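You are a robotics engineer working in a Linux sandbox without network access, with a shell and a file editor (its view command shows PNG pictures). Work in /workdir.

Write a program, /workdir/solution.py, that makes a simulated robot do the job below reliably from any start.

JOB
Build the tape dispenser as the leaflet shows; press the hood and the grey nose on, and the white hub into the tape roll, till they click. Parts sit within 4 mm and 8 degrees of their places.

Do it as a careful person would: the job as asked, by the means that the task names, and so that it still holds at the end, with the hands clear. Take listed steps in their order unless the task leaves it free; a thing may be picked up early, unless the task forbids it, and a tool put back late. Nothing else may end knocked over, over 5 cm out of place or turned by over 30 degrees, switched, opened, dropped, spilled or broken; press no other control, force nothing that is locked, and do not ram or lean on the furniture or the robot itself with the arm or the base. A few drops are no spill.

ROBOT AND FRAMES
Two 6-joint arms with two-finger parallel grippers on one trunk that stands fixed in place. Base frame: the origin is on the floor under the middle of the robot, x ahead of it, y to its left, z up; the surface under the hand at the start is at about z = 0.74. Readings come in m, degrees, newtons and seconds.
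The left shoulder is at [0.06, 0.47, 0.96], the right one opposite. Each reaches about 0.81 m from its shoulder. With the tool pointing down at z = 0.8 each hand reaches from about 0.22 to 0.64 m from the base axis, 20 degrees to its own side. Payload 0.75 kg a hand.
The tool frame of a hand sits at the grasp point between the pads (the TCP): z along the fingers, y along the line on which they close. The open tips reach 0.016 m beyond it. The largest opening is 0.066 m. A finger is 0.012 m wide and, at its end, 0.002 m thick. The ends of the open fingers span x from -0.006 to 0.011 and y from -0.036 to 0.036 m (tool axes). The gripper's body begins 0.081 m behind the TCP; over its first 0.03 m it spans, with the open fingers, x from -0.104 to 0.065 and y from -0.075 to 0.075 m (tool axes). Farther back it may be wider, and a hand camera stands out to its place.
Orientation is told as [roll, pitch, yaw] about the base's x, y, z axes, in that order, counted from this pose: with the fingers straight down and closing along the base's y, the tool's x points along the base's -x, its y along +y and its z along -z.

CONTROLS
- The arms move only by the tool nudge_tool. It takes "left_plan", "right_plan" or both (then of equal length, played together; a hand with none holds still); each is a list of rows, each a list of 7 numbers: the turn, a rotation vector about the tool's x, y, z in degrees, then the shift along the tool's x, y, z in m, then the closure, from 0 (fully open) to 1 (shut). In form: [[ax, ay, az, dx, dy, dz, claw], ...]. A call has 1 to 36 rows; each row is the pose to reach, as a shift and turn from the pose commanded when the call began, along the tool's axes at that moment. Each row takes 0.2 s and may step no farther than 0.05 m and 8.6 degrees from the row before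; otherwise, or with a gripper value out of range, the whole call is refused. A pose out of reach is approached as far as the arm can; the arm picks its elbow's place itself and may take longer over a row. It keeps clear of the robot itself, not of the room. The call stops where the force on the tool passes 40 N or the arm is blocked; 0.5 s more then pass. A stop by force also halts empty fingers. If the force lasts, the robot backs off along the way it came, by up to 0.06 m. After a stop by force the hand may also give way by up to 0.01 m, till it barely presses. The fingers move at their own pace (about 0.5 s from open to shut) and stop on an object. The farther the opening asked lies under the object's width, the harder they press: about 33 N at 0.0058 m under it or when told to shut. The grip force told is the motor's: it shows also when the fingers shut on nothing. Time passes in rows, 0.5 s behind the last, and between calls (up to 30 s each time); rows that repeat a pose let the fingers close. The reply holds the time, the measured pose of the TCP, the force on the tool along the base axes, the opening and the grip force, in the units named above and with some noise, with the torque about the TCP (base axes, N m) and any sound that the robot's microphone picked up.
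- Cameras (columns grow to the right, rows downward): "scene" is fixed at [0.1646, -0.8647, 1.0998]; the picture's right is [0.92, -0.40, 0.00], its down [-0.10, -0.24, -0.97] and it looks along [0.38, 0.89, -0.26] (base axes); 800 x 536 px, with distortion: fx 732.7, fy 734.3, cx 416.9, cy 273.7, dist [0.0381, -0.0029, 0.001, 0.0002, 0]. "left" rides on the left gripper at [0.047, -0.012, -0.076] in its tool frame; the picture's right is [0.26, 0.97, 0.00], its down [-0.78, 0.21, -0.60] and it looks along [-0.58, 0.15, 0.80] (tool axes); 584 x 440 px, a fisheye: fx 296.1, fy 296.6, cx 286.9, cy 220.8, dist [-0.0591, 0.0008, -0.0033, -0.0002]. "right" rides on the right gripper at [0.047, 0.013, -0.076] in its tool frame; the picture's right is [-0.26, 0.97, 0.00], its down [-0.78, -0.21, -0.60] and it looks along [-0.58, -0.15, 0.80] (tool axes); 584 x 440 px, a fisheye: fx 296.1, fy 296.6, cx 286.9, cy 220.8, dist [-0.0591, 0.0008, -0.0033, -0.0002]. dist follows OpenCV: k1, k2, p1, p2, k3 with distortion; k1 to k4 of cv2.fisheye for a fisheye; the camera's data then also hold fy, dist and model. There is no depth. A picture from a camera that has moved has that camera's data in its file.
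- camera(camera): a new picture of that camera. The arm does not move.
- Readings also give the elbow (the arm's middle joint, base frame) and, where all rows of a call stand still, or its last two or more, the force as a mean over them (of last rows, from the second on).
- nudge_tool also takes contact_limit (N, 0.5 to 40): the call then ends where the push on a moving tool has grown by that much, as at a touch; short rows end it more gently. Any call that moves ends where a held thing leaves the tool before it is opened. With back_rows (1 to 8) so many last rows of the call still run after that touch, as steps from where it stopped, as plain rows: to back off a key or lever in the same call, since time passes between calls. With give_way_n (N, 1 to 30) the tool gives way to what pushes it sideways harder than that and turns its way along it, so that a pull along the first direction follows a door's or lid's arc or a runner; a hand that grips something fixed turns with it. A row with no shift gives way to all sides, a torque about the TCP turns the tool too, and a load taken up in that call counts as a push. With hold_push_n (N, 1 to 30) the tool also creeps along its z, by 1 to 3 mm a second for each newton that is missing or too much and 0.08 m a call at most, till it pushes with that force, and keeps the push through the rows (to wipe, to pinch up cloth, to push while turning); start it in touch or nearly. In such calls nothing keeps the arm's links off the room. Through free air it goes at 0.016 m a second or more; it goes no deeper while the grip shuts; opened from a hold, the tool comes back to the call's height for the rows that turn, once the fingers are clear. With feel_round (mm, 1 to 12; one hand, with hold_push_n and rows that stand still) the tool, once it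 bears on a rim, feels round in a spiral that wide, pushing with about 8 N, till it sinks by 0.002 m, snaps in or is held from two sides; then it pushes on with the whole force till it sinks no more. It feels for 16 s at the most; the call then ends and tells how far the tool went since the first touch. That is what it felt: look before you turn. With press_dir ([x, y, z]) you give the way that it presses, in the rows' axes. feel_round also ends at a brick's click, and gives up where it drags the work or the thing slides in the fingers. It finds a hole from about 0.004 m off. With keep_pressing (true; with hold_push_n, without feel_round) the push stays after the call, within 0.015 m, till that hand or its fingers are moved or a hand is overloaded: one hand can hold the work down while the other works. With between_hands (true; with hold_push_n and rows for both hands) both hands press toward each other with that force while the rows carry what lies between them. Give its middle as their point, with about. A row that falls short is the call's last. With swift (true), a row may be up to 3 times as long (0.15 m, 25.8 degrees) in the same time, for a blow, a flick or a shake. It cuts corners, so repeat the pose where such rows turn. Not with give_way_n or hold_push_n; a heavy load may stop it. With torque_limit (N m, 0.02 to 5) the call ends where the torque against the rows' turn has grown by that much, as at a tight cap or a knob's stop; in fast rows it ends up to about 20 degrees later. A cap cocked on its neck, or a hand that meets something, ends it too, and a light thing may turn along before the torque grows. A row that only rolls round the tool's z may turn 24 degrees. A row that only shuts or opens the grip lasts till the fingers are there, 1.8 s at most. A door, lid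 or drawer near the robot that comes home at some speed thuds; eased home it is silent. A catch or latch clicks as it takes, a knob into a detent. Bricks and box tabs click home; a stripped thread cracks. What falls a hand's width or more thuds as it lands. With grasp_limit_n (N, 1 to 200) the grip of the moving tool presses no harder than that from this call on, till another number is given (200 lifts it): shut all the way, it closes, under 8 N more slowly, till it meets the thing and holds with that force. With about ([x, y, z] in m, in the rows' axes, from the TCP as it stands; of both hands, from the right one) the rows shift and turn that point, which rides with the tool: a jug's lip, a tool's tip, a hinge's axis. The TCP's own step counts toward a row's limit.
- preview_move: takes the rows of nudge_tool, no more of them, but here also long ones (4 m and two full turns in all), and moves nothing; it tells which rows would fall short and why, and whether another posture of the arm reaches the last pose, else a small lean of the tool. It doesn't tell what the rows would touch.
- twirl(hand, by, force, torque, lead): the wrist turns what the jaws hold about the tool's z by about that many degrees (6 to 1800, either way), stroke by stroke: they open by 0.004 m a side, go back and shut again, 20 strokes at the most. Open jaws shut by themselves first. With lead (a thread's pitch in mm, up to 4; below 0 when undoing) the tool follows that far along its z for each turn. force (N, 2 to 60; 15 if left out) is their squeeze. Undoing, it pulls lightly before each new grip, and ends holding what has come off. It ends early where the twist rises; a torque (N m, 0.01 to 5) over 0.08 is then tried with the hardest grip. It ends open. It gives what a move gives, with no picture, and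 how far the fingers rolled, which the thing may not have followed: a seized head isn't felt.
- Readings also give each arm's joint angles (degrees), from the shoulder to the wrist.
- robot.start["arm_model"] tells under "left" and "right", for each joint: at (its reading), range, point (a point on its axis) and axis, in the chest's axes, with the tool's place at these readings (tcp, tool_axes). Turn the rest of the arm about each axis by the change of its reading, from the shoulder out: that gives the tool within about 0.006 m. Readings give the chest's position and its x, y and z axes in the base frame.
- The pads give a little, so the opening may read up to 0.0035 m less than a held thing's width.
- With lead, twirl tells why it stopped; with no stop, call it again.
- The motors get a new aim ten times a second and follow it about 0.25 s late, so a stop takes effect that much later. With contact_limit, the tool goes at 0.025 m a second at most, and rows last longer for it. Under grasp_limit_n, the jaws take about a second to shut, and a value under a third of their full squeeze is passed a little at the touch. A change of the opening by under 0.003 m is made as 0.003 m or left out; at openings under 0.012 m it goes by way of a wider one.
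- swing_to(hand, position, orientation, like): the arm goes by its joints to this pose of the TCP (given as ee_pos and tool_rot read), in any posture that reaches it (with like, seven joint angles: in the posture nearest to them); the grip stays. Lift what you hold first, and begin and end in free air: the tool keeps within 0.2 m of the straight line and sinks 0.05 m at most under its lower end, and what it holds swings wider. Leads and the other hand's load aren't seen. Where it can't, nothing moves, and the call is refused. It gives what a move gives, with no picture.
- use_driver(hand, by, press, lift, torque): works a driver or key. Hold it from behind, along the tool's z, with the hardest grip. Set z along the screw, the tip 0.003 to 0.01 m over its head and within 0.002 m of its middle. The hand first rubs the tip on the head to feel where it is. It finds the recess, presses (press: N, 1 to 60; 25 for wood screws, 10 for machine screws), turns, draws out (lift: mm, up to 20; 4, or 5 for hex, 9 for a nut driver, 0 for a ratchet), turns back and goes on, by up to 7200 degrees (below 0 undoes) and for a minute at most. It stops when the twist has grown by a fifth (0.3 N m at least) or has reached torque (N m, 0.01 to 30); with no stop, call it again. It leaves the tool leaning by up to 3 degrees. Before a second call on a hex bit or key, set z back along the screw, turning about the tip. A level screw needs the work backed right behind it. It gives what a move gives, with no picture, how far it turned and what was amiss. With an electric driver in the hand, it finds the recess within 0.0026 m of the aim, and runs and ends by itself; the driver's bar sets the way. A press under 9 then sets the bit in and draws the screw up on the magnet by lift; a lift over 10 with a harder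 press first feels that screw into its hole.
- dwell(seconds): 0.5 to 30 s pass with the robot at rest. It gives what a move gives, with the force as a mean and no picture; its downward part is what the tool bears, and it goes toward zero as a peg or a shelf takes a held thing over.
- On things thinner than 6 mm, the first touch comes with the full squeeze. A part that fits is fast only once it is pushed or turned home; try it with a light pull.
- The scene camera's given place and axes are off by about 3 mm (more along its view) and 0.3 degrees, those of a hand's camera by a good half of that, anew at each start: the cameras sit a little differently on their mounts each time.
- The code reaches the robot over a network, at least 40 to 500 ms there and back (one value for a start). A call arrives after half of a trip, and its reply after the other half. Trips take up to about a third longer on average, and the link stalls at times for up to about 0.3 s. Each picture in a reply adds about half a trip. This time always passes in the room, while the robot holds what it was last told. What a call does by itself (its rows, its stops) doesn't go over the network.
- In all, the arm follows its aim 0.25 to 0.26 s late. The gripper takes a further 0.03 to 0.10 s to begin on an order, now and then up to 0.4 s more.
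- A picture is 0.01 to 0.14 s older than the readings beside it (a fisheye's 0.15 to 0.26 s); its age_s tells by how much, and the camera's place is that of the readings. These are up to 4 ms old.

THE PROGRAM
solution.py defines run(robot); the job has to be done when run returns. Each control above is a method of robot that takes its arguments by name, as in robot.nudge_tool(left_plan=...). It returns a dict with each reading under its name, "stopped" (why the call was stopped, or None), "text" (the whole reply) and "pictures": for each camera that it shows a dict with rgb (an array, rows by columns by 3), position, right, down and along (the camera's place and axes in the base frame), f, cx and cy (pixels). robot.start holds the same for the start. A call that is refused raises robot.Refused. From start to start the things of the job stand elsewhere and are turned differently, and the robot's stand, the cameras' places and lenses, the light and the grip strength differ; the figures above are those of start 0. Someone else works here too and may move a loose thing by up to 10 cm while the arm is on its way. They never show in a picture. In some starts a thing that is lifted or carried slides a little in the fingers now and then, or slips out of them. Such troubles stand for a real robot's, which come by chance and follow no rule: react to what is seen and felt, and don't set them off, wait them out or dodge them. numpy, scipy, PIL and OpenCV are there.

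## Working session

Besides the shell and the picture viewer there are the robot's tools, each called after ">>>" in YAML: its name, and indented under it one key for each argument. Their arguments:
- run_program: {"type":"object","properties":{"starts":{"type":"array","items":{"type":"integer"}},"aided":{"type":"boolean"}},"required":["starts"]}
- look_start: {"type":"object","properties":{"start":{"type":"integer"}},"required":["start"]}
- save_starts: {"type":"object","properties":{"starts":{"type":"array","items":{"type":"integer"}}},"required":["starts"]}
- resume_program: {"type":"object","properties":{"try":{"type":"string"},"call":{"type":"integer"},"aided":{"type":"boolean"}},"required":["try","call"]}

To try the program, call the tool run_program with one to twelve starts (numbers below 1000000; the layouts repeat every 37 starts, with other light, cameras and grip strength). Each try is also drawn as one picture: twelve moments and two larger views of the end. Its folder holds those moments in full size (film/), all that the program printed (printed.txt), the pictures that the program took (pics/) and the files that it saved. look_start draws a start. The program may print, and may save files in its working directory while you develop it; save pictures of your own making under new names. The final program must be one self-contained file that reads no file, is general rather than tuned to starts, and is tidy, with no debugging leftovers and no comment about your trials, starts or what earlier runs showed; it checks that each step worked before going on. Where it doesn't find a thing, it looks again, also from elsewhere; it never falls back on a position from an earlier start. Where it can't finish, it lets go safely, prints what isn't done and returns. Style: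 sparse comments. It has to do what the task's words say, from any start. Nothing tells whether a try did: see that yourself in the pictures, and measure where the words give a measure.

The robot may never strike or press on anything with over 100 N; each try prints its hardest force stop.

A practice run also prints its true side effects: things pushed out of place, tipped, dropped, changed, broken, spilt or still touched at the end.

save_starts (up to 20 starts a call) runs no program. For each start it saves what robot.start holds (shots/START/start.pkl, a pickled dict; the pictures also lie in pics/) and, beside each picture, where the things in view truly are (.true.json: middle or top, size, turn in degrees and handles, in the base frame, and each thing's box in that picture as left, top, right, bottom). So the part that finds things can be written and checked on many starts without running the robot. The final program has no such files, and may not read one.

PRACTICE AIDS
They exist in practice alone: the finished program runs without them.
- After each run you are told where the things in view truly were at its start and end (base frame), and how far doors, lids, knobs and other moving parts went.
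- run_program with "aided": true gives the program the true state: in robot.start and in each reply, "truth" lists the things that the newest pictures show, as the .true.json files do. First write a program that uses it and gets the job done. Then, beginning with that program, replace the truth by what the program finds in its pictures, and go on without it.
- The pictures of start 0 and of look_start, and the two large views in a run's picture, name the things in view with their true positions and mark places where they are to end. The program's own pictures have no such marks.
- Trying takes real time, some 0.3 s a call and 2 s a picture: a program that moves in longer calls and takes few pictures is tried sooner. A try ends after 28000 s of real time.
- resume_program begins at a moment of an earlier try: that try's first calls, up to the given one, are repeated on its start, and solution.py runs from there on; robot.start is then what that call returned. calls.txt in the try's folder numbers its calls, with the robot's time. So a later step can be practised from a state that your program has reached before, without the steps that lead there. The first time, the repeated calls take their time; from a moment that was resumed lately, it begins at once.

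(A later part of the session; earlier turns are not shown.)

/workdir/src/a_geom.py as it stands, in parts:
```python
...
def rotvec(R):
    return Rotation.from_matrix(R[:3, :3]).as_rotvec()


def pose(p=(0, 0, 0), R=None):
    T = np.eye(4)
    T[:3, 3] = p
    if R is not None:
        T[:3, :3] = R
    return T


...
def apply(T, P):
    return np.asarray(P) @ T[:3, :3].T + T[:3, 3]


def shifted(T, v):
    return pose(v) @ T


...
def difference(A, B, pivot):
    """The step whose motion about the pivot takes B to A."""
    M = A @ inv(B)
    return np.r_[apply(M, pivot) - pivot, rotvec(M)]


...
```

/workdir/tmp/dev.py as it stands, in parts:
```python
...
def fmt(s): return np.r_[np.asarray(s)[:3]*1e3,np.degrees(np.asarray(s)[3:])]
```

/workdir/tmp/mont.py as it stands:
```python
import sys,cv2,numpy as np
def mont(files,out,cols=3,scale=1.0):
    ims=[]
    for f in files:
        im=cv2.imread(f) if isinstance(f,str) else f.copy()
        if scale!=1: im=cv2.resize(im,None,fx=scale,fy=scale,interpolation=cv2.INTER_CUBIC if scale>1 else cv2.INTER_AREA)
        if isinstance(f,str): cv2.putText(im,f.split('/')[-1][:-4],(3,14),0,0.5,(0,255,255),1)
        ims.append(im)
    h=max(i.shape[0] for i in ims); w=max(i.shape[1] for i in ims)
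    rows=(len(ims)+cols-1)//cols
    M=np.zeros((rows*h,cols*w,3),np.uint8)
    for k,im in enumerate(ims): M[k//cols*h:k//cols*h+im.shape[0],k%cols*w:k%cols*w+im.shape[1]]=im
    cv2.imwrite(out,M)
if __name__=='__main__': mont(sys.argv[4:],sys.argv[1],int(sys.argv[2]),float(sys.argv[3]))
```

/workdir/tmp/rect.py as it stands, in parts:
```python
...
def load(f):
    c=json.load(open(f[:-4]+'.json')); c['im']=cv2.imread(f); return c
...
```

View /workdir/tmp/a.png

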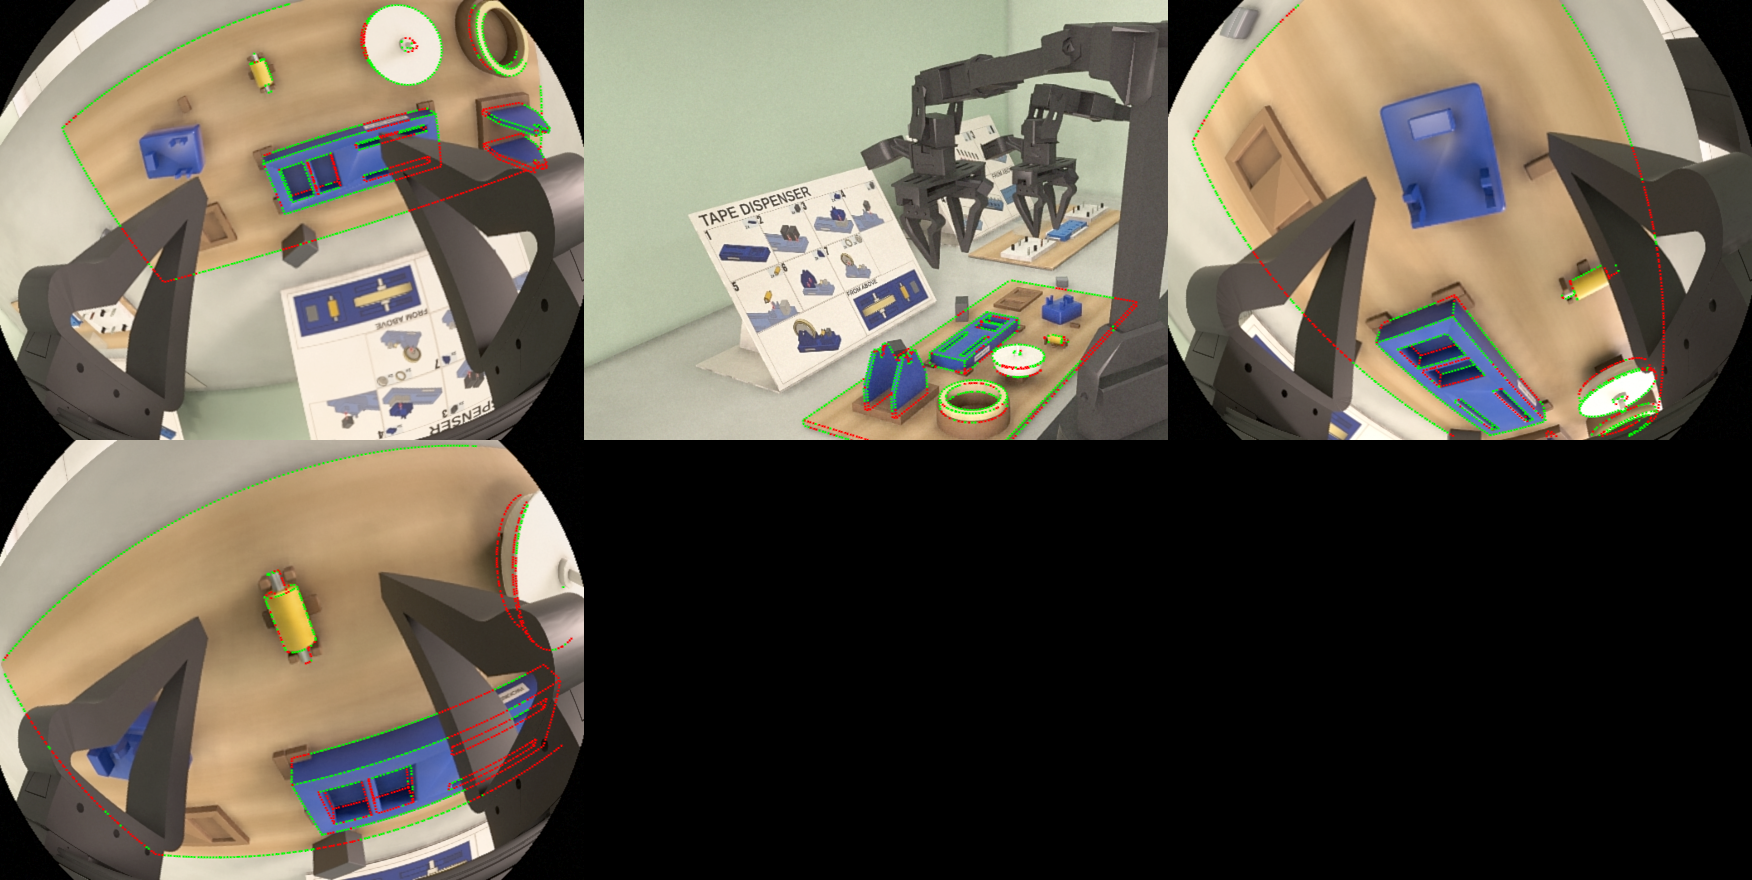

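```bash
cd /workdir; cat > src/d_kin.py <<'E'
# ---------------------------------------------------------------- the arms' geometry

DOWN = np.diag([-1.0, 1.0, -1.0])


def about_y(a):
    c, s = np.cos(a), np.sin(a)
    return np.array([[c, 0, s], [0, 1, 0], [-s, 0, c]])


def about_z(a):
    c, s = np.cos(a), np.sin(a)
    return np.array([[c, -s, 0], [s, c, 0], [0, 0, 1]])


def read_pose(reply, side):
    return pose(reply[side + "_ee_pos"], Rotation.from_euler("xyz", reply[side + "_tool_rot"], degrees=True).as_matrix() @ DOWN)


class Chain:
    """Waist, shoulder, elbow and a three-joint wrist, in the base frame."""

    def __init__(self, model, chest):
        joints = [0, 1, 3, 4, 5, 6]
        point = np.array(model["point"])[joints]
        self.signs = np.where(np.arange(6) % 3 == 0, np.sign(model["axis"][0][2]), 1.0)
        self.signs[5] = self.signs[0]
        self.low, self.high = np.sort(np.array(model["range"])[joints] * self.signs[:, None] * DEG, 1).T
        self.shoulder = point[1] + np.round(chest, 3)
        upper = point[2] - point[1]
        self.upper, self.fore, self.hand = (np.linalg.norm(v) for v in (upper, point[4] - point[2], model["tcp"] - point[4]))
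        waist = model["at"][0] * self.signs[0] * DEG
        self.crook = np.arctan2(upper @ about_z(waist)[:, 0], upper[2]) - model["at"][1] * DEG

    def links(self, q):
        """The tool's pose, and each joint's place and axis."""
        R0 = about_z(q[0])
        elbow = self.shoulder + R0 @ about_y(q[1] + self.crook)[:, 2] * self.upper
        R2 = R0 @ about_y(q[1] + q[2])
        wrist = elbow + R2[:, 2] * self.fore
        R4 = R2 @ about_z(q[3]) @ about_y(q[4])
        tool = pose(wrist + R4[:, 2] * self.hand, R4 @ about_z(q[5]))
        return (tool, np.array([self.shoulder, self.shoulder, elbow, wrist, wrist, wrist]),
                np.array([Z, R0[:, 1], R0[:, 1], R2[:, 2], R4[:, 1], R4[:, 2]]))

    def tool(self, q):
        return self.links(q)[0]

    def jacobian(self, q, point=None):
        tool, places, axes = self.links(q)
        return np.vstack([np.cross(axes, (tool[:3, 3] if point is None else point) - places).T, axes.T])

    def solve(self, T, near=None):
        """Joint angles for a pose, with the wrist bent as in near, or None out of reach."""
        to = T[:3, 3] - T[:3, 2] * self.hand - self.shoulder
        span = np.linalg.norm(to)
        bend = (span ** 2 - self.upper ** 2 - self.fore ** 2) / (2 * self.upper * self.fore)
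        if abs(bend) >= 1:
            return None
        bend = np.arccos(bend)
        lean = np.arctan2(np.hypot(to[0], to[1]), to[2]) - np.arctan2(self.fore * np.sin(bend), self.upper + self.fore * np.cos(bend))
        waist = np.arctan2(to[1], to[0])
        W = (about_z(waist) @ about_y(lean + bend)).T @ T[:3, :3]
        q = np.array([waist, lean - self.crook, bend + self.crook, np.arctan2(W[1, 2], W[0, 2]),
                      np.arccos(np.clip(W[2, 2], -1, 1)), np.arctan2(W[2, 1], -W[2, 0])])
        if near is not None:
            if near[4] < 0:
                q[3:] = q[3] + np.pi, -q[4], q[5] + np.pi
            q = near + (q - near + np.pi) % (2 * np.pi) - np.pi
        return q

    def slack(self, q):
        """The least angle that is left to a joint's stop."""
        return min((q - self.low).min(), (self.high - q).min())


E
cat > tmp/p_ident.py <<'E'
import pickle
def run(robot):
    log=[]; st=robot.start
    rng=np.random.default_rng(int(st['left_ee_pos'][0]*1e4))
    B=[t for t in st['truth'] if t['name']=='dispenser base'][0]['centre']
    def strip(r): return {k:v for k,v in r.items() if k not in('pictures','text')}
    C={s:Chain(st['arm_model'][s],st['chest position']) for s in('left','right')}
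    cmd={}
    def swing(s,T):
        e=Rotation.from_matrix(T[:3,:3]@DOWN).as_euler('xyz',degrees=True)
        r=robot.swing_to(hand=s,position=list(T[:3,3]),orientation=list(e)); cmd[s]=T; return r
    def goq(s,q,claw=0,speed=1.,hold=0):
        c=C[s]; q0=c.solve(cmd[s],q); T0=cmd[s]
        n=1
        while True:
            P=[T0]+[c.tool(q0+(q-q0)*k/n) for k in range(1,n+1)]
            d=np.array([difference(b,a,a[:3,3]) for a,b in zip(P,P[1:])])
            if np.linalg.norm(d[:,:3],axis=1).max()<0.04*speed and np.linalg.norm(d[:,3:],axis=1).max()<8*DEG*speed: break
            n+=1
        P=P[1:]+[P[-1]]*hold
        while P:
            part,P=P[:18],P[18:]
            rows=[[*map(float,rotvec(inv(cmd[s])@T)/DEG),*map(float,(inv(cmd[s])@T)[:3,3]),claw] for T in part]
            r=robot.nudge_tool(**{s+'_plan':rows}); cmd[s]=part[-1]
            if r['stopped']: print('stopped',r['text'])
        log.append(dict(kind='move',side=s,q=q,r=strip(r))); return r
    def pic(s):
        r=robot.camera(camera=s); p=r['pictures'][s]; log.append(dict(kind='pic',side=s,r=strip(r),pic=dict(p)))
    park={'left':pose((0.25,0.5,1.0),DOWN),'right':pose((0.25,-0.5,1.0),DOWN)}
    for s in C: swing(s,park[s])
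    for s in C:
        c=C[s]; sg=1 if s=='left' else -1
        for k in range(24):
            while True:
                p=np.array([B[0]+rng.uniform(-0.15,0.03),B[1]+sg*rng.uniform(-0.08,0.22),rng.uniform(0.855,0.9)])
                if p[1]>B[1]+0.1 and p[0]>B[0]-0.11: p[2]+=0.035
                tl=rng.normal(size=2)*22*DEG
                if np.linalg.norm(tl)>45*DEG: continue
                T=pose(p,rot([*tl,0])@about_z(rng.uniform(-180,180)*DEG)@DOWN)
                q=c.solve(T)
                if q is None or c.slack(q)<8*DEG or q[2]<25*DEG or q[4]<20*DEG: continue
                low=apply(T,[(x,y,-0.081) for x in(-0.104,0.065) for y in(-0.075,0.075)])
                if low[:,2].min()<0.885 or low[:,0].max()>0.68: continue
                break
            q0=c.solve(cmd[s],q)
            up=c.solve(shifted(cmd[s],Z*0.04),q); up2=c.solve(shifted(T,Z*0.04),q)
            if up is not None: goq(s,up)
            if up2 is not None: goq(s,up2)
            goq(s,q,hold=1); pic(s)
            if k%8==0:
                for j in range(14):
                    goq(s,q+rng.normal(size=6)*np.array([0.7,0.4,0.4,2,1,2])*DEG,hold=j%3)
                r=robot.dwell(seconds=2); log.append(dict(kind='dwell',side=s,r=strip(r)))
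        if s=='left':
            for cl in (0.25,0.5,0.75,0.9,1.0,0): goq(s,q,claw=cl,hold=4); pic(s)
        else:
            for cl in (0.25,0.5,0.75,0.9,1.0,0): goq(s,q,claw=cl,hold=4); pic(s)
        goq(s,c.solve(shifted(cmd[s],Z*0.06),q)); goq(s,c.solve(park[s]))
    pickle.dump(dict(log=log,start={k:v for k,v in st.items() if k!='pictures'}),open('log.pkl','wb'))
E
cat > build.sh <<'E'
#!/bin/bash
# build.sh [extra dev file appended]
cd /workdir; cat src/*.py "$@" > solution.py; python3 -m py_compile solution.py && wc -l solution.py
E
chmod +x build.sh; ./build.sh tmp/p_ident.py; cd tmp; python3 -c "
from dev import *
for i in (0,1,2):
  st=pickle.load(open(f'../shots/{i}/start.pkl','rb'))
  for s in('left','right'):
    c=Chain(st['arm_model'][s],st['chest position']); print(c.shoulder,c.upper,c.fore,c.hand,c.crook/DEG,c.solve(read_pose(st,s))/DEG,st[s+'_joint angles'])
"
```

```text
584 solution.py
[0.06 0.47 0.96] 0.30587593890334036 0.30001139978340824 0.19971802622697832 11.230110476922963 [-60.32  15.39  70.17   0.09  95.2  -60.31] [60.3, 15.4, 0.0, 70.1, 0.0, 95.3, 60.2]
[ 0.06 -0.47  0.96] 0.3058504536534154 0.299980866056487 0.19971714998967918 11.23864357178219 [41.98 12.99 82.63 -0.04 85.08 41.98] [42.0, 13.0, 0.0, 82.6, 0.0, 85.1, 41.9]
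[0.06 0.47 0.96] 0.3058827389703446 0.3000134330325894 0.19970686017260397 11.22369155958907 [-27.12  -8.76 108.22  -0.    80.99 -27.12] [27.1, -8.8, 0.0, 108.2, 0.0, 81.1, 27.1]
[ 0.06 -0.47  0.96] 0.30587843990709773 0.3000112331230283 0.1997177508385271 11.22941651752269 [54.36 28.07 63.   -0.03 89.65 54.25] [54.3, 28.1, 0.0, 62.9, 0.0, 89.8, 54.2]
[0.06 0.47 0.96] 0.3058520884349165 0.2999704318762101 0.19971627374853562 11.235162459092203 [-51.4   14.39  79.51  -0.08  86.81 -51.39] [51.4, 14.4, 0.0, 79.5, 0.1, 86.8, 51.4]
[ 0.06 -0.47  0.96] 0.3058668501161902 0.29998528297234855 0.1997177508385271 11.22482927598068 [60.24 14.81 68.81 -0.   97.19 60.24] [60.2, 14.8, 0.0, 68.9, 0.1, 97.1, 60.2]
```

>>> run_program:
  starts: [4,9,17,23]
  aided: true

```text
start 4: the program ran to its end; ended at 385 s after 328 calls; force stops 0; side effects: none; picture: runs/005_start4/film.png
truly, at the start (base frame, m): side plate middle [0.436, 0.3, 0.792], turned -90.0 degrees; iron weight middle [0.53, 0.199, 0.767], turned 50.0 degrees; side plate middle [0.484, 0.3, 0.792], turned -90.0 degrees; iron weight middle [0.536, -0.015, 0.767], turned 29.0 degrees; guide roller middle [0.33, 0.014, 0.76], turned -90.0 degrees; tape hub middle [0.335, 0.15, 0.778], turned -90.0 degrees; weight hood middle [0.37, -0.102, 0.77], turned -107.0 degrees; grey tape nose middle [0.446, -0.277, 0.748], turned 119.0 degrees; new tape roll middle [0.335, 0.29, 0.779], turned -90.0 degrees; dispenser base middle [0.45, 0.08, 0.76], turned -90.0 degrees; dispenser work board middle [0.41, 0.08, 0.758], turned -90.0 degrees; tape dispenser leaflet middle [0.734, 0.133, 0.873], turned -92.0 degrees
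truly, at the end (base frame, m): side plate middle [0.436, 0.3, 0.792], turned -90.0 degrees; iron weight middle [0.53, 0.199, 0.767], turned 50.0 degrees; side plate middle [0.484, 0.3, 0.792], turned -90.0 degrees; iron weight middle [0.536, -0.015, 0.767], turned 29.0 degrees; guide roller middle [0.33, 0.014, 0.76], turned -90.0 degrees; tape hub middle [0.335, 0.15, 0.778], turned -90.0 degrees; weight hood middle [0.37, -0.102, 0.77], turned -107.0 degrees; grey tape nose middle [0.446, -0.277, 0.748], turned 119.0 degrees; new tape roll middle [0.335, 0.29, 0.779], turned -90.0 degrees; dispenser base middle [0.45, 0.08, 0.76], turned -90.0 degrees; dispenser work board middle [0.41, 0.08, 0.758], turned -90.0 degrees; tape dispenser leaflet middle [0.734, 0.133, 0.873], turned -92.0 degrees; blue pack middle [0.58, -0.62, 0.755], turned -90.0 degrees

start 9: the program ran to its end; ended at 380 s after 325 calls; force stops 0; side effects: none; picture: runs/005_start9/film.png
truly, at the start (base frame, m): side plate middle [0.536, 0.2, 0.792], turned -90.0 degrees; iron weight middle [0.631, -0.228, 0.767], turned -31.0 degrees; side plate middle [0.584, 0.2, 0.792], turned -90.0 degrees; iron weight middle [0.644, -0.296, 0.767], turned -19.0 degrees; guide roller middle [0.43, -0.085, 0.76], turned -90.0 degrees; tape hub middle [0.435, 0.05, 0.778], turned -90.0 degrees; weight hood middle [0.5, -0.262, 0.77], turned 99.0 degrees; grey tape nose middle [0.401, -0.177, 0.757], turned -33.0 degrees; new tape roll middle [0.435, 0.19, 0.779], turned -90.0 degrees; dispenser work board middle [0.51, -0.02, 0.758], turned -90.0 degrees; dispenser base middle [0.55, -0.02, 0.76], turned -90.0 degrees
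truly, at the end (base frame, m): side plate middle [0.536, 0.2, 0.792], turned -90.0 degrees; iron weight middle [0.631, -0.228, 0.767], turned -31.0 degrees; side plate middle [0.584, 0.2, 0.792], turned -90.0 degrees; iron weight middle [0.644, -0.296, 0.767], turned -19.0 degrees; guide roller middle [0.43, -0.086, 0.76], turned -90.0 degrees; tape hub middle [0.435, 0.05, 0.778], turned -86.0 degrees; weight hood middle [0.5, -0.262, 0.77], turned 99.0 degrees; grey tape nose middle [0.401, -0.177, 0.757], turned -33.0 degrees; new tape roll middle [0.435, 0.19, 0.779], turned -90.0 degrees; dispenser work board middle [0.51, -0.02, 0.758], turned -90.0 degrees; dispenser base middle [0.55, -0.02, 0.76], turned -90.0 degrees

start 17: the program ran to its end; ended at 366 s after 316 calls; force stops 0; side effects: none; picture: runs/005_start17/film.png
truly, at the start (base frame, m): side plate middle [0.436, 0.25, 0.792], turned -90.0 degrees; iron weight middle [0.478, -0.103, 0.767], turned 52.0 degrees; side plate middle [0.484, 0.25, 0.792], turned -90.0 degrees; iron weight middle [0.538, 0.003, 0.767], turned 76.0 degrees; guide roller middle [0.33, -0.035, 0.76], turned -90.0 degrees; tape hub middle [0.335, 0.1, 0.778], turned -90.0 degrees; weight hood middle [0.388, -0.129, 0.77], turned 46.0 degrees; grey tape nose middle [0.269, -0.239, 0.757], turned -170.0 degrees; new tape roll middle [0.335, 0.24, 0.779], turned -90.0 degrees; dispenser base middle [0.45, 0.03, 0.76], turned -90.0 degrees; dispenser work board middle [0.41, 0.03, 0.758], turned -90.0 degrees
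truly, at the end (base frame, m): side plate middle [0.436, 0.25, 0.792], turned -90.0 degrees; iron weight middle [0.478, -0.103, 0.767], turned 52.0 degrees; side plate middle [0.484, 0.25, 0.792], turned -90.0 degrees; iron weight middle [0.538, 0.003, 0.767], turned 76.0 degrees; guide roller middle [0.33, -0.035, 0.76], turned -90.0 degrees; tape hub middle [0.335, 0.1, 0.778], turned -90.0 degrees; weight hood middle [0.388, -0.129, 0.77], turned 46.0 degrees; grey tape nose middle [0.269, -0.239, 0.757], turned -170.0 degrees; new tape roll middle [0.335, 0.24, 0.779], turned -90.0 degrees; bright steel tab middle [0.575, -0.431, 0.764], turned -90.0 degrees; black plastic sleeve middle [0.625, -0.449, 0.761], turned -90.0 degrees; black plastic sleeve middle [0.575, -0.467, 0.761], turned -90.0 degrees; bright steel tab middle [0.625, -0.485, 0.764], turned -90.0 degrees; rusty reject tab middle [0.575, -0.503, 0.764], turned -90.0 degrees; black plastic sleeve middle [0.625, -0.521, 0.761], turned -90.0 degrees; bright steel tab middle [0.575, -0.539, 0.764], turned -90.0 degrees

start 23: the program ran to its end; ended at 381 s after 322 calls; force stops 0; side effects: none; picture: runs/005_start23/film.png
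truly, at the start (base frame, m): side plate middle [0.536, 0.3, 0.792], turned -90.0 degrees; iron weight middle [0.632, 0.182, 0.767], turned 42.0 degrees; side plate middle [0.584, 0.3, 0.792], turned -90.0 degrees; iron weight middle [0.649, -0.043, 0.767], turned 172.0 degrees; guide roller middle [0.43, 0.014, 0.76], turned -90.0 degrees; tape hub middle [0.435, 0.15, 0.778], turned -90.0 degrees; weight hood middle [0.349, -0.126, 0.767], turned 137.0 degrees; grey tape nose middle [0.438, -0.038, 0.757], turned 60.0 degrees; new tape roll middle [0.435, 0.29, 0.779], turned -90.0 degrees; dispenser work board middle [0.51, 0.08, 0.758], turned -90.0 degrees; dispenser base middle [0.55, 0.08, 0.76], turned -90.0 degrees
truly, at the end (base frame, m): side plate middle [0.536, 0.3, 0.792], turned -90.0 degrees; iron weight middle [0.632, 0.182, 0.767], turned 42.0 degrees; side plate middle [0.584, 0.3, 0.792], turned -90.0 degrees; iron weight middle [0.649, -0.043, 0.767], turned 172.0 degrees; guide roller middle [0.43, 0.014, 0.76], turned -90.0 degrees; tape hub middle [0.435, 0.15, 0.778], turned -90.0 degrees; weight hood middle [0.349, -0.126, 0.767], turned 137.0 degrees; grey tape nose middle [0.438, -0.038, 0.757], turned 61.0 degrees; new tape roll middle [0.435, 0.29, 0.779], turned -90.0 degrees; rusty reject tab middle [0.675, -0.453, 0.764], turned -90.0 degrees; bright steel tab middle [0.675, -0.489, 0.764], turned -90.0 degrees; black plastic sleeve middle [0.675, -0.417, 0.761], turned -90.0 degrees; bright steel tab middle [0.675, -0.381, 0.764], turned -90.0 degrees; bright steel tab middle [0.725, -0.435, 0.764], turned -90.0 degrees; black plastic sleeve middle [0.725, -0.471, 0.761], turned -90.0 degrees; black plastic sleeve middle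 [0.725, -0.399, 0.761], turned -90.0 degrees
```

```bash
cd /workdir/tmp; cat > t.py <<'E'
from dev import *
D=pickle.load(open('../runs/005_start4/log.pkl','rb')); st=D['start']
C={s:Chain(st['arm_model'][s],st['chest position']) for s in('left','right')}
pq=None;pm=None;n=0
for e in D['log'][:24]:
    s=e['side']; c=C[s]; r=e['r']
    if e['kind']=='move': q=e['q']
    m=c.solve(read_pose(r,s),q)
    w=np.r_[r[s+'_contact_force'],r[s+'_ft_torque']]; tau=c.jacobian(m).T@w
    if pq is not None: print(e['kind'][:3],'dc',(q-pq)/DEG,'e',(q-m)/DEG,'tau',tau)
    pq=q;pm=m
E
python3 t.py | sed 's/  */ /g'
```

```text
mov dc [-63.27 31.04 -1.22 20.82 -52.89 -91.65] e [-0.35 0.06 -0.78 0.23 -0.54 -0.43] tau [ 0.72 0.43 3.78 -0.19 2.35 0.01]
mov dc [-0. 4.66 3.4 5.1 -7.41 -6.01] e [-0.31 0.14 -0.07 0.88 -0.16 -0.87] tau [-0.07 -2.54 -2.7 0.19 -0.43 -0.05]Traceback (most recent call last):
  File "/workdir/tmp/t.py", line 8, in <module>
    m=c.solve(read_pose(r,s),q)
              ~~~~~~~~~^^^^^
  File "/workdir/src/d_kin.py", line 17, in read_pose
    return pose(reply[side + "_ee_pos"], Rotation.from_euler("xyz", reply[side + "_tool_rot"], degrees=True).as_matrix() @ DOWN)
                ~~~~~^^^^^^^^^^^^^^^^^^
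KeyError: 'left_ee_pos'
```

```bash
cd /workdir/tmp; cat > t.py <<'E'
from dev import *
D=pickle.load(open('../runs/005_start4/log.pkl','rb')); st=D['start']
C={s:Chain(st['arm_model'][s],st['chest position']) for s in('left','right')}
pq=None;pm=None;n=0
print([list(e['r']) for e in D['log'] if e['kind']=='pic'][0])
for e in D['log'][:22]:
    if e['kind']=='pic': continue
    s=e['side']; c=C[s]; r=e['r']
    if e['kind']=='move': q=e['q']
    m=c.solve(read_pose(r,s),q)
    w=np.r_[r[s+'_contact_force'],r[s+'_ft_torque']]; tau=c.jacobian(m).T@w
    if pq is not None: print(e['kind'][:3],'dc',(q-pq)/DEG,'e',(q-m)/DEG,'tau',tau)
    pq=q;pm=m
# regress
for run in (4,9,17,23):
  D=pickle.load(open(f'../runs/005_start{run}/log.pkl','rb'))
  for s in C:
    c=C[s]; L=[e for e in D['log'] if e['kind']=='move' and e['side']==s]
    Q=np.array([e['q'] for e in L]); M=np.array([c.solve(read_pose(e['r'],s),e['q']) for e in L])
    E=(Q-M)[1:]/DEG; dM=np.diff(M,axis=0)/DEG; M=M[1:]
    out=''
    for j in range(6):
        k=np.abs(dM[:,j])>0.4
        tz=np.array([c.tool(m)[:3,2] for m in M]); ax=np.array([c.links(m)[2][j] for m in M])
        G=[np.cross(tz,-Z)[np.arange(len(M))].__mul__(ax).sum(1)]
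        if j in(1,2): G.append(np.sin(M[:,1]+M[:,2]))
        if j==1: G.append(np.sin(M[:,1]+c.crook))
        if j in(0,5): G=[]
        A=np.c_[np.sign(dM[:,j]),np.ones(len(M)),*G][k]
        x=np.linalg.lstsq(A,E[k,j],rcond=None)[0]; out+=f' j{j}{x} sd {np.std(A@x-E[k,j]):.2f}'
    print(run,s[0],out)
E
python3 t.py | sed 's/  */ /g'
```

```text
['stopped', 'taken', 'truth']
mov dc [-63.27 31.04 -1.22 20.82 -52.89 -91.65] e [-0.35 0.06 -0.78 0.23 -0.54 -0.43] tau [ 0.72 0.43 3.78 -0.19 2.35 0.01]
mov dc [-0. 4.66 3.4 5.1 -7.41 -6.01] e [-0.31 0.14 -0.07 0.88 -0.16 -0.87] tau [-0.07 -2.54 -2.7 0.19 -0.43 -0.05]
mov dc [ 0.42 -0.46 0.26 0.78 1.63 2.84] e [ 0.04 -0.41 0.1 0.77 -0.13 -0.42] tau [ 0.09 -0.53 0.3 -0.22 0.04 -0.17]
mov dc [-0.12 0.87 -0.34 -2.33 -0.47 -5.49] e [-0.08 -0.06 -0.27 0.03 -0.61 -0.18] tau [ 0.54 -0.83 0.68 0.09 0.93 0.02]
mov dc [-0.46 -1.11 0.31 0.52 -0.43 -0.1 ] e [-0.17 -1.12 -0. 0.23 -0.51 -0.16] tau [-0.06 0.27 -1.17 0.03 -0.5 -0.05]
mov dc [ 0.48 0.64 -0.23 2.86 -1.81 3.83] e [-0.02 -0.46 -0.21 1.15 -0.51 -0.64] tau [-0.48 -0.4 0.1 -0.18 0.36 -0.05]
mov dc [-1.25 -0.03 0.4 -1.05 1.73 1.42] e [-0.12 -0.53 -0.06 -0.23 0.35 0.39] tau [ 0.32 -0.93 -1.84 0.29 -0.9 0.03]
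mov dc [ 0.97 0.18 -0.47 0.07 -0.55 -1.21] e [ 0.34 -0.36 -0.46 0. -0.38 0.21] tau [-0.14 0.49 2.37 -0.18 1.19 0.05]
mov dc [ 0.18 -0.34 -0.59 1.66 -0.66 -2.95] e [ 0.17 -0.69 -0.65 0.22 -0.33 -0.14] tau [-0.26 1.23 2.54 -0.27 1.2 0.02]
mov dc [-1.38 0.9 0.85 -0.55 -0.42 -0.5 ] e [-0.06 -0.26 0.1 -0.36 -0.28 0.72] tau [ 0.5 -2.39 -2.3 0.28 -0.13 -0.05]
mov dc [ 1.74 -1.38 0.87 -2.96 0.62 -1.08] e [ 0.08 -1.63 -0.12 -0.01 0.32 -0.11] tau [-0.59 1.47 -1.45 0.11 -1.39 0.1 ]
mov dc [ 0.68 1.51 -1.13 0.98 -1.02 3.02] e [ 0.37 -0.11 -0.63 -0.17 -0.59 0.76] tau [ 0.07 0.34 3.59 -0.46 1.98 -0.11]
mov dc [-0.3 -0.65 0.55 -4.11 1.52 2.98] e [ 0.04 -0.85 0.08 -0.04 0. 0.3 ] tau [-0.16 -0.52 -0.93 0.1 -0.44 0.03]
mov dc [-0.67 0.4 -0.9 5.87 -0.04 -3. ] e [-0.05 -0.37 -0.49 0.04 -0.01 -0.02] tau [ 0.55 0.11 1.88 -0.14 0.92 -0.04]
mov dc [-1.2 -0.94 0.28 -1.14 -0.96 -2.9 ] e [-0.22 -1.33 -0.14 -0.22 -0.31 -0.19] tau [ 0.01 0.22 -1.41 0.27 -0.42 0.09]
mov dc [0.07 1.07 0.03 3.61 0.74 3.17] e [-0.04 -0.27 -0.17 0.06 0.52 0.43] tau [ 0.55 -0.91 0.29 -0.1 0.31 -0.14]
dwe dc [0. 0. 0. 0. 0. 0.] e [-0.01 -0.32 -0.18 -0.01 0.46 0.52] tau [ 0.37 -1.17 -0.25 -0.05 0.1 -0.12]
mov dc [ 0. -4.72 -3.31 -5.91 7.16 6.95] e [-0. -2.18 -0.92 -0.55 0.96 0.76] tau [ 0.34 3.02 2.37 -0.16 0.19 0.05]
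mov dc [ 12.5 22.45 -42.48 -15.49 52.57 148.79] e [ 0.16 -0.19 -0.87 -0.11 0.52 0.38] tau [ 0.63 0.83 4.29 -0.02 2.52 -0.04]
mov dc [ 0. 2.05 4.63 0.09 -6.6 -1.02] e [ 0.08 -0.28 0.27 -0.03 -0.28 -0.26] tau [-0.32 -1.98 -1.53 -0. 0.21 -0.01]
4 l j0[ -2.98 -24.96] sd 22.60 j1[ 0.3 95.27 -28.19 -71.73 -80.38] sd 15.25 j2[ -0.37 -157.92 26.69 177.41] sd 26.69 j3[-0.45 10.6 62.82] sd 21.36 j4[-0.32 -0.34 8.78] sd 23.81 j5[-1.95 -3.39] sd 107.63Traceback (most recent call last):
  File "/workdir/tmp/t.py", line 19, in <module>
    Q=np.array([e['q'] for e in L]); M=np.array([c.solve(read_pose(e['r'],s),e['q']) for e in L])
                                       ~~~~~~~~^^^^^^^^^^^^^^^^^^^^^^^^^^^^^^^^^^^^^^^^^^^^^^^^^^
ValueError: setting an array element with a sequence. The requested array has an inhomogeneous shape after 1 dimensions. The detected shape was (122,) + inhomogeneous part.
```

```bash
cd /workdir/tmp; cat > t.py <<'E'
from dev import *
for run in (4,9,17,23):
  D=pickle.load(open(f'../runs/005_start{run}/log.pkl','rb')); st=D['start']
  for s in ('left','right'):
    c=Chain(st['arm_model'][s],st['chest position'])
    L=[e for e in D['log'] if e['kind']=='move' and e['side']==s]
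    n=0
    for k,e in enumerate(L):
        m=np.array(e['r'][s+'_joint angles'])[[0,1,3,4,5,6]]*c.signs*DEG
        if np.abs(m-e['q']).max()>4*DEG:
            n+=1
            if n<3: print(run,s,k,'prev',L[k-1]['q']/DEG,'q',e['q']/DEG,'m',m/DEG,fmt(difference(read_pose(e['r'],s),c.tool(e['q']),c.tool(e['q'])[:3,3])))
    print(run,s,n,len(L))
E
python3 t.py | sed 's/  */ /g;s/\.[0-9]*//g'; grep -c . ../runs/005_start4/printed.txt; head -5 ../runs/005_start4/calls.txt
```

```text
4 left 35 prev [-41 35 71 33 99 -72] q [-41 33 67 34 104 291] m [-42 35 68 34 104 -69] [ -2 0 -25 1 2 -0]
4 left 36 prev [-41 33 67 34 104 291] q [-25 10 96 -19 84 139] m [ -29 19 88 -4 90 -175] [ 23 16 -29 0 -4 -53 ]
4 left 87 122
4 right 20 prev [ 66 58 33 -10 63 -103] q [ 66 59 24 -10 71 254 ] m [ 67 60 25 -10 71 -104] [ -0 -2 -19 -1 0 -0]
4 right 21 prev [ 66 59 24 -10 71 254 ] q [ 60 33 70 -6 62 138] m [ 63 46 53 -8 66 -175] [ 5 57 -26 10 5 -42]
4 right 102 122
9 left 35 prev [ -42 42 51 1 82 -143] q [-42 42 44 1 90 216] m [ -42 42 46 1 89 -143] [ -2 2 -14 1 1 0]
9 left 36 prev [-42 42 44 1 90 216] q [-28 15 96 -36 44 145] m [ -36 32 69 -16 68 -175] [ 4 -42 -29 21 -17 -57]
9 left 87 122
9 right 58 prev [ 40 37 76 -18 70 88] q [ 40 34 73 -17 75 -273] m [ 40 36 74 -18 75 86] [ -5 -5 -27 -1 2 -0]
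9 right 59 prev [ 40 34 73 -17 75 -273] q [ 41 18 96 -17 65 -122] m [ 40 27 87 -17 69 175] [ 25 12 -21 -12 15 57]
9 right 64 122
17 left 76 prev [ -55 7 122 22 47 -126] q [-55 2 119 20 54 236 ] m [ -55 4 120 20 54 -123] [ -3 5 -14 1 1 0]
17 left 77 prev [-55 2 119 20 54 236 ] q [-48 18 91 0 82 124] m [ -52 9 107 10 67 -175] [ -6 25 -17 -2 -0 -68]
17 left 44 120
17 right 55 prev [ 40 36 78 29 69 -121] q [ 40 33 75 28 74 241 ] m [ 40 36 76 28 74 -118] [ -5 -4 -27 -2 2 0]
17 right 56 prev [ 40 33 75 28 74 241 ] q [43 26 81 13 96 80] m [ 42 33 77 22 83 -175 ] [ 32 57 -45 -38 0 -100]
17 right 67 122
23 left 17 prev [ -26 47 55 -27 107 -163] q [-26 45 51 -28 112 193] m [ -26 48 52 -27 111 -165] [ -2 3 -26 1 2 -0]
23 left 18 prev [-26 45 51 -28 112 193] q [-22 12 102 -24 52 148] m [ -25 41 62 -27 99 -175] [-10 -52 -16 -4 17 -55]
23 left 105 122
23 right 20 prev [ 33 45 53 4 68 126] q [ 33 44 48 4 75 -233] m [ 33 47 49 4 74 126] [ -5 -2 -36 -2 2 0]
23 right 21 prev [ 33 44 48 4 75 -233] q [ 51 30 73 -10 56 -122] m [ 41 41 59 -1 67 175] [ 65 -42 -34 -15 1 46]
23 right 100 120
0
1 1.5 s swing_to
2 4.6 s swing_to
3 5.6 s nudge_tool
4 8.9 s nudge_tool
5 10.1 s nudge_tool
```

```bash
cd /workdir; cat > tmp/p_servo.py <<'E'
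import pickle
def run(robot):
    log=[]; st=robot.start
    rng=np.random.default_rng(int(st['left_ee_pos'][0]*1e4))
    def strip(r): return {k:v for k,v in r.items() if k not in('pictures','truth')}
    C={s:Chain(st['arm_model'][s],st['chest position']) for s in('left','right')}
    cmd={}; Q={}
    def swing(s,T):
        e=Rotation.from_matrix(T[:3,:3]@DOWN).as_euler('xyz',degrees=True)
        r=robot.swing_to(hand=s,position=list(T[:3,3]),orientation=list(e)); cmd[s]=T; Q[s]=C[s].solve(T); return r
    def goq(s,q,claw=0,speed=1.,hold=0,tag='',**kw):
        c=C[s]; q0=Q[s]; T0=cmd[s]; n=1
        while True:
            P=[T0]+[c.tool(q0+(q-q0)*k/n) for k in range(1,n+1)]
            d=np.array([difference(b,a,a[:3,3]) for a,b in zip(P,P[1:])])
            if np.linalg.norm(d[:,:3],axis=1).max()<0.04*speed and np.linalg.norm(d[:,3:],axis=1).max()<8*DEG*speed: break
            n+=1
        P=P[1:]+[P[-1]]*hold
        while P:
            part,P=P[:18],P[18:]
            rows=[[*map(float,rotvec(inv(cmd[s])@T)/DEG),*map(float,(inv(cmd[s])@T)[:3,3]),claw] for T in part]
            r=robot.nudge_tool(**{s+'_plan':rows},**kw); cmd[s]=part[-1]
            if r['stopped']: print('stopped',r['stopped'])
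        Q[s]=q
        log.append(dict(kind='move',tag=tag,side=s,q=q,r=strip(r))); return r
    park={'left':pose((0.25,0.5,1.0),DOWN),'right':pose((0.25,-0.5,1.0),DOWN)}
    for s in C: swing(s,park[s])
    for s in C:
        c=C[s]; sg=1 if s=='left' else -1
        for p,R in [((0.5,0.1*sg,0.93),about_y(-25*DEG)),((0.33,0.3*sg,0.92),about_z(sg))][:2 if s=='right' else 1]:
            q=c.solve(pose(p,R@DOWN)); goq(s,q)
            amp=np.array([0.2,0.2,0.2,0.4,0.3,0.4])*DEG
            seq=list(range(0,11))+list(range(9,-11,-1))+list(range(-9,1))
            for k in seq: goq(s,q+amp*k*np.array([1,1,-1,1,1,1]),tag='stair')
            for k in range(3): goq(s,q,tag='hold',hold=4)
        for k in range(30):
            while True:
                p=np.array([rng.uniform(0.28,0.56),sg*rng.uniform(-0.05,0.35),rng.uniform(0.91,0.96)])
                tl=rng.normal(size=2)*22*DEG
                if np.linalg.norm(tl)>45*DEG: continue
                T=pose(p,rot([*tl,0])@about_z(rng.uniform(-180,180)*DEG)@DOWN)
                q=c.solve(T)
                if q is None or c.slack(q)<8*DEG or q[2]<25*DEG or q[4]<20*DEG: continue
                if apply(T,[(x,y,-0.081) for x in(-0.104,0.065) for y in(-0.075,0.075)])[:,0].max()<0.68: break
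            goq(s,q,tag='big')
            d=rng.choice([-1,1],6)*np.array([1.5,2.5,1.5,3,2,3])*DEG
            goq(s,q+d,tag='small',speed=0.3)
        goq(s,c.solve(park[s]))
    s='right'; c=C[s]
    q=c.solve(pose((0.33,-0.45,0.8),DOWN)); goq(s,q)
    for z in (0.78,0.77,0.765,0.76,0.755,0.75,0.745,0.74,0.735,0.73,0.72,0.71,0.70,0.69,0.68):
        r=goq(s,c.solve(pose((0.33,-0.45,z),DOWN)),tag='press',claw=1,speed=0.2); print(z,r['right_ee_pos'],r['right_tool_rot'],r['right_contact_force'],r['right_ft_torque'])
        if r['stopped']: print(r['text']); break
    for k in range(4):
        r=robot.nudge_tool(right_plan=[[0,0,0,0,0,-0.01,1]]); print('up',r['right_ee_pos'],r['right_tool_rot'],r['right_contact_force'])
    r=robot.nudge_tool(right_plan=[[0,0,0,0,0,0.01*k,1] for k in range(1,9)],contact_limit=5); print(r['stopped'],r['right_ee_pos'],r['right_tool_rot'],r['right_contact_force'])
    for k in range(3):
        r=robot.nudge_tool(right_plan=[[0,0,0,0,0,-0.015,1]]); print('up',r['right_ee_pos'],r['right_tool_rot'],r['right_contact_force'])
    r=robot.nudge_tool(right_plan=[[0,0,8*k,0,0,-0.005*k,1] for k in range(1,30)]); print([(k,v) for k,v in r.items() if not k.startswith(('left','right_','chest','text','truth'))])
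    pickle.dump(dict(log=log,start={k:v for k,v in st.items() if k!='pictures'}),open('log.pkl','wb'))
E
./build.sh tmp/p_servo.py
```

```text
585 solution.py
```

>>> run_program:
  starts: [4,17]

```text
start 4: the program ran to its end; ended at 488 s after 302 calls; force stops 1, the hardest at 58 N; side effects: none; picture: runs/006_start4/film.png
truly, at the start (base frame, m): side plate middle [0.436, 0.3, 0.792], turned -90.0 degrees; iron weight middle [0.53, 0.199, 0.767], turned 50.0 degrees; side plate middle [0.484, 0.3, 0.792], turned -90.0 degrees; iron weight middle [0.536, -0.015, 0.767], turned 29.0 degrees; guide roller middle [0.33, 0.014, 0.76], turned -90.0 degrees; tape hub middle [0.335, 0.15, 0.778], turned -90.0 degrees; weight hood middle [0.37, -0.102, 0.77], turned -107.0 degrees; grey tape nose middle [0.446, -0.277, 0.748], turned 119.0 degrees; new tape roll middle [0.335, 0.29, 0.779], turned -90.0 degrees; dispenser base middle [0.45, 0.08, 0.76], turned -90.0 degrees; dispenser work board middle [0.41, 0.08, 0.758], turned -90.0 degrees; tape dispenser leaflet middle [0.734, 0.133, 0.873], turned -92.0 degrees
truly, at the end (base frame, m): side plate middle [0.436, 0.3, 0.792], turned -90.0 degrees; iron weight middle [0.53, 0.199, 0.767], turned 50.0 degrees; side plate middle [0.484, 0.3, 0.792], turned -90.0 degrees; guide roller middle [0.33, 0.014, 0.76], turned -90.0 degrees; tape hub middle [0.335, 0.15, 0.778], turned -90.0 degrees; weight hood middle [0.37, -0.102, 0.77], turned -107.0 degrees; grey tape nose middle [0.446, -0.277, 0.748], turned 119.0 degrees; new tape roll middle [0.335, 0.29, 0.779], turned -90.0 degrees; black plastic sleeve middle [0.575, -0.417, 0.761], turned -90.0 degrees; black plastic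 sleeve middle [0.625, -0.399, 0.761], turned -90.0 degrees; blue pack middle [0.58, -0.62, 0.755], turned -90.0 degrees; counting work board middle [0.61, -0.62, 0.75], turned -90.0 degrees; clear pack lid middle [0.672, -0.62, 0.765], turned -90.0 degrees
 [4.0, 0.7, 6.2] [-0.03, 0.43, 0.0]
0.76 [0.3298, -0.4495, 0.7615] [0.0, 0.3, 0.1] [3.1, 0.7, 6.5] [-0.02, 0.41, 0.0]
0.755 [0.3295, -0.4497, 0.756] [0.0, 0.3, 0.1] [2.2, 1.4, 7.6] [-0.05, 0.44, -0.05]
0.75 [0.3298, -0.45, 0.7558] [0.0, 0.2, 0.1] [-4.1, -2.4, 30.2] [-0.06, 0.74, -0.1]
stopped stopped in row 1 (right hand): the force on the tool passed its limit at 58 N (the readings are from after the stop); the commanded pose is now the measured one
0.745 [0.3298, -0.4496, 0.756] [-0.2, 0.1, 0.2] [1.8, 0.7, 2.4] [0.02, 0.17, -0.01]
time: 476.2
left_ee_pos: [0.2473, 0.5002, 0.9953]
left_tool_rot: [0.0, 0.6, 0.0]
left_contact_force: [0.1, -0.6, 0.3]
left_ft_torque: [-0.03, -0.04, 0.03]
left_finger_gap: 0.0659
left_finger_force: 0.0
left_joint angles: [-9.1, -31.0, 0.0, 131.2, -0.1, 80.5, -9.1]
left_elbow: [-0.0421, 0.4541, 1.248]
right_ee_pos: [0.3298, -0.4496, 0.756]
right_tool_rot: [-0.2, 0.1, 0.2]
right_contact_force: [1.8, 0.7, 2.4]
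right_ft_torque: [0.02, 0.17, -0.01]
right_finger_gap: 0.0
right_finger_force: 0.1
right_joint angles: [4.5, 17.4, 0.0, 138.1, -0.5, 24.7, 4.7]
right_elbow: [0.2058, -0.4589, 1.229]
right joints allow a turn about the tool's z of: [170.0, -180.0]
chest position: [-0.0, 0.0001, 0.9599]
chest axes: [[1.0, 0.0001, 0.0], [-0.0001, 1.0, 0.0], [0.0, 0.0, 1.0]]
stops so far: 1, the hardest at 58 N
stopped in row 1 (right hand): the force on the tool passed its limit at 58 N (the readings are from after the stop); the commanded pose is now the measured one
up [0.3269, -0.4499, 0.7606] [-0.3, 0.8, 0.1] [4.1, -0.5, -9.7]
up [0.3272, -0.4496, 0.7704] [-0.2, 0.7, 0.3] [3.2, 1.3, -10.3]
up [0.3259, -0.4498, 0.7793] [-0.2, 1.0, 0.2] [0.5, 0.4, -10.0]
up [0.3246, -0.4501, 0.7889] [-0.2, 1.2, 0.2] [-3.1, 0.3, -9.8]
stopped in row 2 (right hand): the force on the tool changed by as much as was asked; the commanded pose now lies on the row's line, as far along as the tool got [0.328, -0.4499, 0.7872] [-0.2, 0.4, 0.2] [2.0, -0.4, -7.1]
up [0.3246, -0.4503, 0.7982] [-0.2, 1.2, 0.2] [-2.2, 2.3, -9.4]
up [0.3255, -0.4501, 0.8136] [-0.2, 1.1, 0.2] [-2.8, 0.4, -9.5]
up [0.3242, -0.4499, 0.828] [-0.2, 1.2, 0.2] [-1.7, 0.7, -9.3]
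[('stopped', None), ('time', 488.3), ('right hand out of reach, approached as far as the arm can', 'row 22 (row 22: joint 6 at its end (1 is at the shoulder); short by 0.003 m and 4.0 degrees)'), ("right joints allow a turn about the tool's z of", [0.0, -350.0]), ('stops so far', '1, the hardest at 58 N'), ('pictures', {})]

start 17: the program ran to its end; ended at 499 s after 305 calls; force stops 1, the hardest at 55 N; side effects: none; picture: runs/006_start17/film.png
truly, at the start (base frame, m): side plate middle [0.436, 0.25, 0.792], turned -90.0 degrees; iron weight middle [0.478, -0.103, 0.767], turned 52.0 degrees; side plate middle [0.484, 0.25, 0.792], turned -90.0 degrees; iron weight middle [0.538, 0.003, 0.767], turned 76.0 degrees; guide roller middle [0.33, -0.035, 0.76], turned -90.0 degrees; tape hub middle [0.335, 0.1, 0.778], turned -90.0 degrees; weight hood middle [0.388, -0.129, 0.77], turned 46.0 degrees; grey tape nose middle [0.269, -0.239, 0.757], turned -170.0 degrees; new tape roll middle [0.335, 0.24, 0.779], turned -90.0 degrees; dispenser base middle [0.45, 0.03, 0.76], turned -90.0 degrees; dispenser work board middle [0.41, 0.03, 0.758], turned -90.0 degrees
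truly, at the end (base frame, m): side plate middle [0.436, 0.25, 0.792], turned -90.0 degrees; iron weight middle [0.478, -0.103, 0.767], turned 52.0 degrees; side plate middle [0.484, 0.25, 0.792], turned -90.0 degrees; iron weight middle [0.538, 0.003, 0.767], turned 76.0 degrees; guide roller middle [0.33, -0.035, 0.76], turned -90.0 degrees; tape hub middle [0.335, 0.1, 0.778], turned -90.0 degrees; weight hood middle [0.388, -0.129, 0.77], turned 46.0 degrees; grey tape nose middle [0.269, -0.239, 0.757], turned -170.0 degrees; new tape roll middle [0.335, 0.24, 0.779], turned -90.0 degrees; counting work board middle [0.61, -0.67, 0.75], turned -90.0 degrees
0.43, 0.01]
0.76 [0.3304, -0.4492, 0.7602] [0.0, 0.2, 0.1] [4.0, -0.7, 6.1] [-0.02, 0.4, 0.0]
0.755 [0.3302, -0.4493, 0.7554] [0.0, 0.2, 0.1] [3.4, -0.1, 6.5] [-0.03, 0.4, 0.0]
0.75 [0.3304, -0.4495, 0.7549] [0.0, 0.1, 0.1] [-2.6, -1.5, 33.2] [-0.02, 0.9, -0.09]
stopped stopped in row 1 (right hand): the force on the tool passed its limit at 55 N (the readings are from after the stop); the commanded pose is now the measured one
0.745 [0.3302, -0.4478, 0.7552] [0.0, 0.0, 0.0] [-3.7, 3.2, 2.1] [0.12, -0.31, -0.14]
time: 486.6
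left_ee_pos: [0.2474, 0.4991, 0.9959]
left_tool_rot: [-0.1, 0.4, -0.1]
left_contact_force: [-0.1, 0.4, -0.6]
left_ft_torque: [0.01, -0.01, -0.02]
left_finger_gap: 0.066
left_finger_force: 0.1
left_joint angles: [-8.8, -31.2, 0.0, 131.1, 0.0, 80.5, -8.9]
left_elbow: [-0.0429, 0.4539, 1.2481]
right_ee_pos: [0.3302, -0.4478, 0.7552]
right_tool_rot: [0.0, 0.0, 0.0]
right_contact_force: [-3.7, 3.2, 2.1]
right_ft_torque: [0.12, -0.31, -0.14]
right_finger_gap: 0.0
right_finger_force: 0.0
right_joint angles: [4.7, 17.6, 0.0, 138.0, -0.1, 24.5, 4.7]
right_elbow: [0.2069, -0.4582, 1.228]
right joints allow a turn about the tool's z of: [170.0, -180.0]
chest position: [-0.0, 0.0003, 0.9602]
chest axes: [[1.0, 0.0, 0.0001], [0.0, 1.0, -0.0001], [-0.0001, 0.0001, 1.0]]
stops so far: 1, the hardest at 55 N
stopped in row 1 (right hand): the force on the tool passed its limit at 55 N (the readings are from after the stop); the commanded pose is now the measured one
up [0.3261, -0.4493, 0.7592] [-0.2, 1.2, 0.0] [1.1, 0.4, -11.2]
up [0.3261, -0.4496, 0.7688] [-0.2, 1.3, -0.1] [0.1, 0.8, -10.7]
up [0.3251, -0.4497, 0.7782] [-0.2, 1.4, -0.1] [-1.7, -0.1, -10.4]
up [0.3243, -0.4499, 0.7886] [-0.2, 1.4, -0.1] [-2.1, 0.6, -10.9]
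stopped in row 2 (right hand): the force on the tool changed by as much as was asked; the commanded pose now lies on the row's line, as far along as the tool got [0.3279, -0.4495, 0.7864] [-0.2, 0.5, -0.1] [2.2, -0.4, -5.1]
up [0.3243, -0.4494, 0.7963] [-0.3, 1.5, 0.0] [-4.2, -1.4, -10.0]
up [0.325, -0.449, 0.8114] [-0.3, 1.5, 0.1] [-2.4, 0.5, -11.3]
up [0.3246, -0.4497, 0.8262] [-0.3, 1.5, 0.0] [-3.3, 1.0, -9.5]
[('stopped', None), ('time', 498.7), ('right hand out of reach, approached as far as the arm can', 'row 22 (row 22: joint 6 at its end (1 is at the shoulder); short by 0.003 m and 4.0 degrees)'), ("right joints allow a turn about the tool's z of", [0.0, -350.0]), ('stops so far', '1, the hardest at 55 N'), ('pictures', {})]
```

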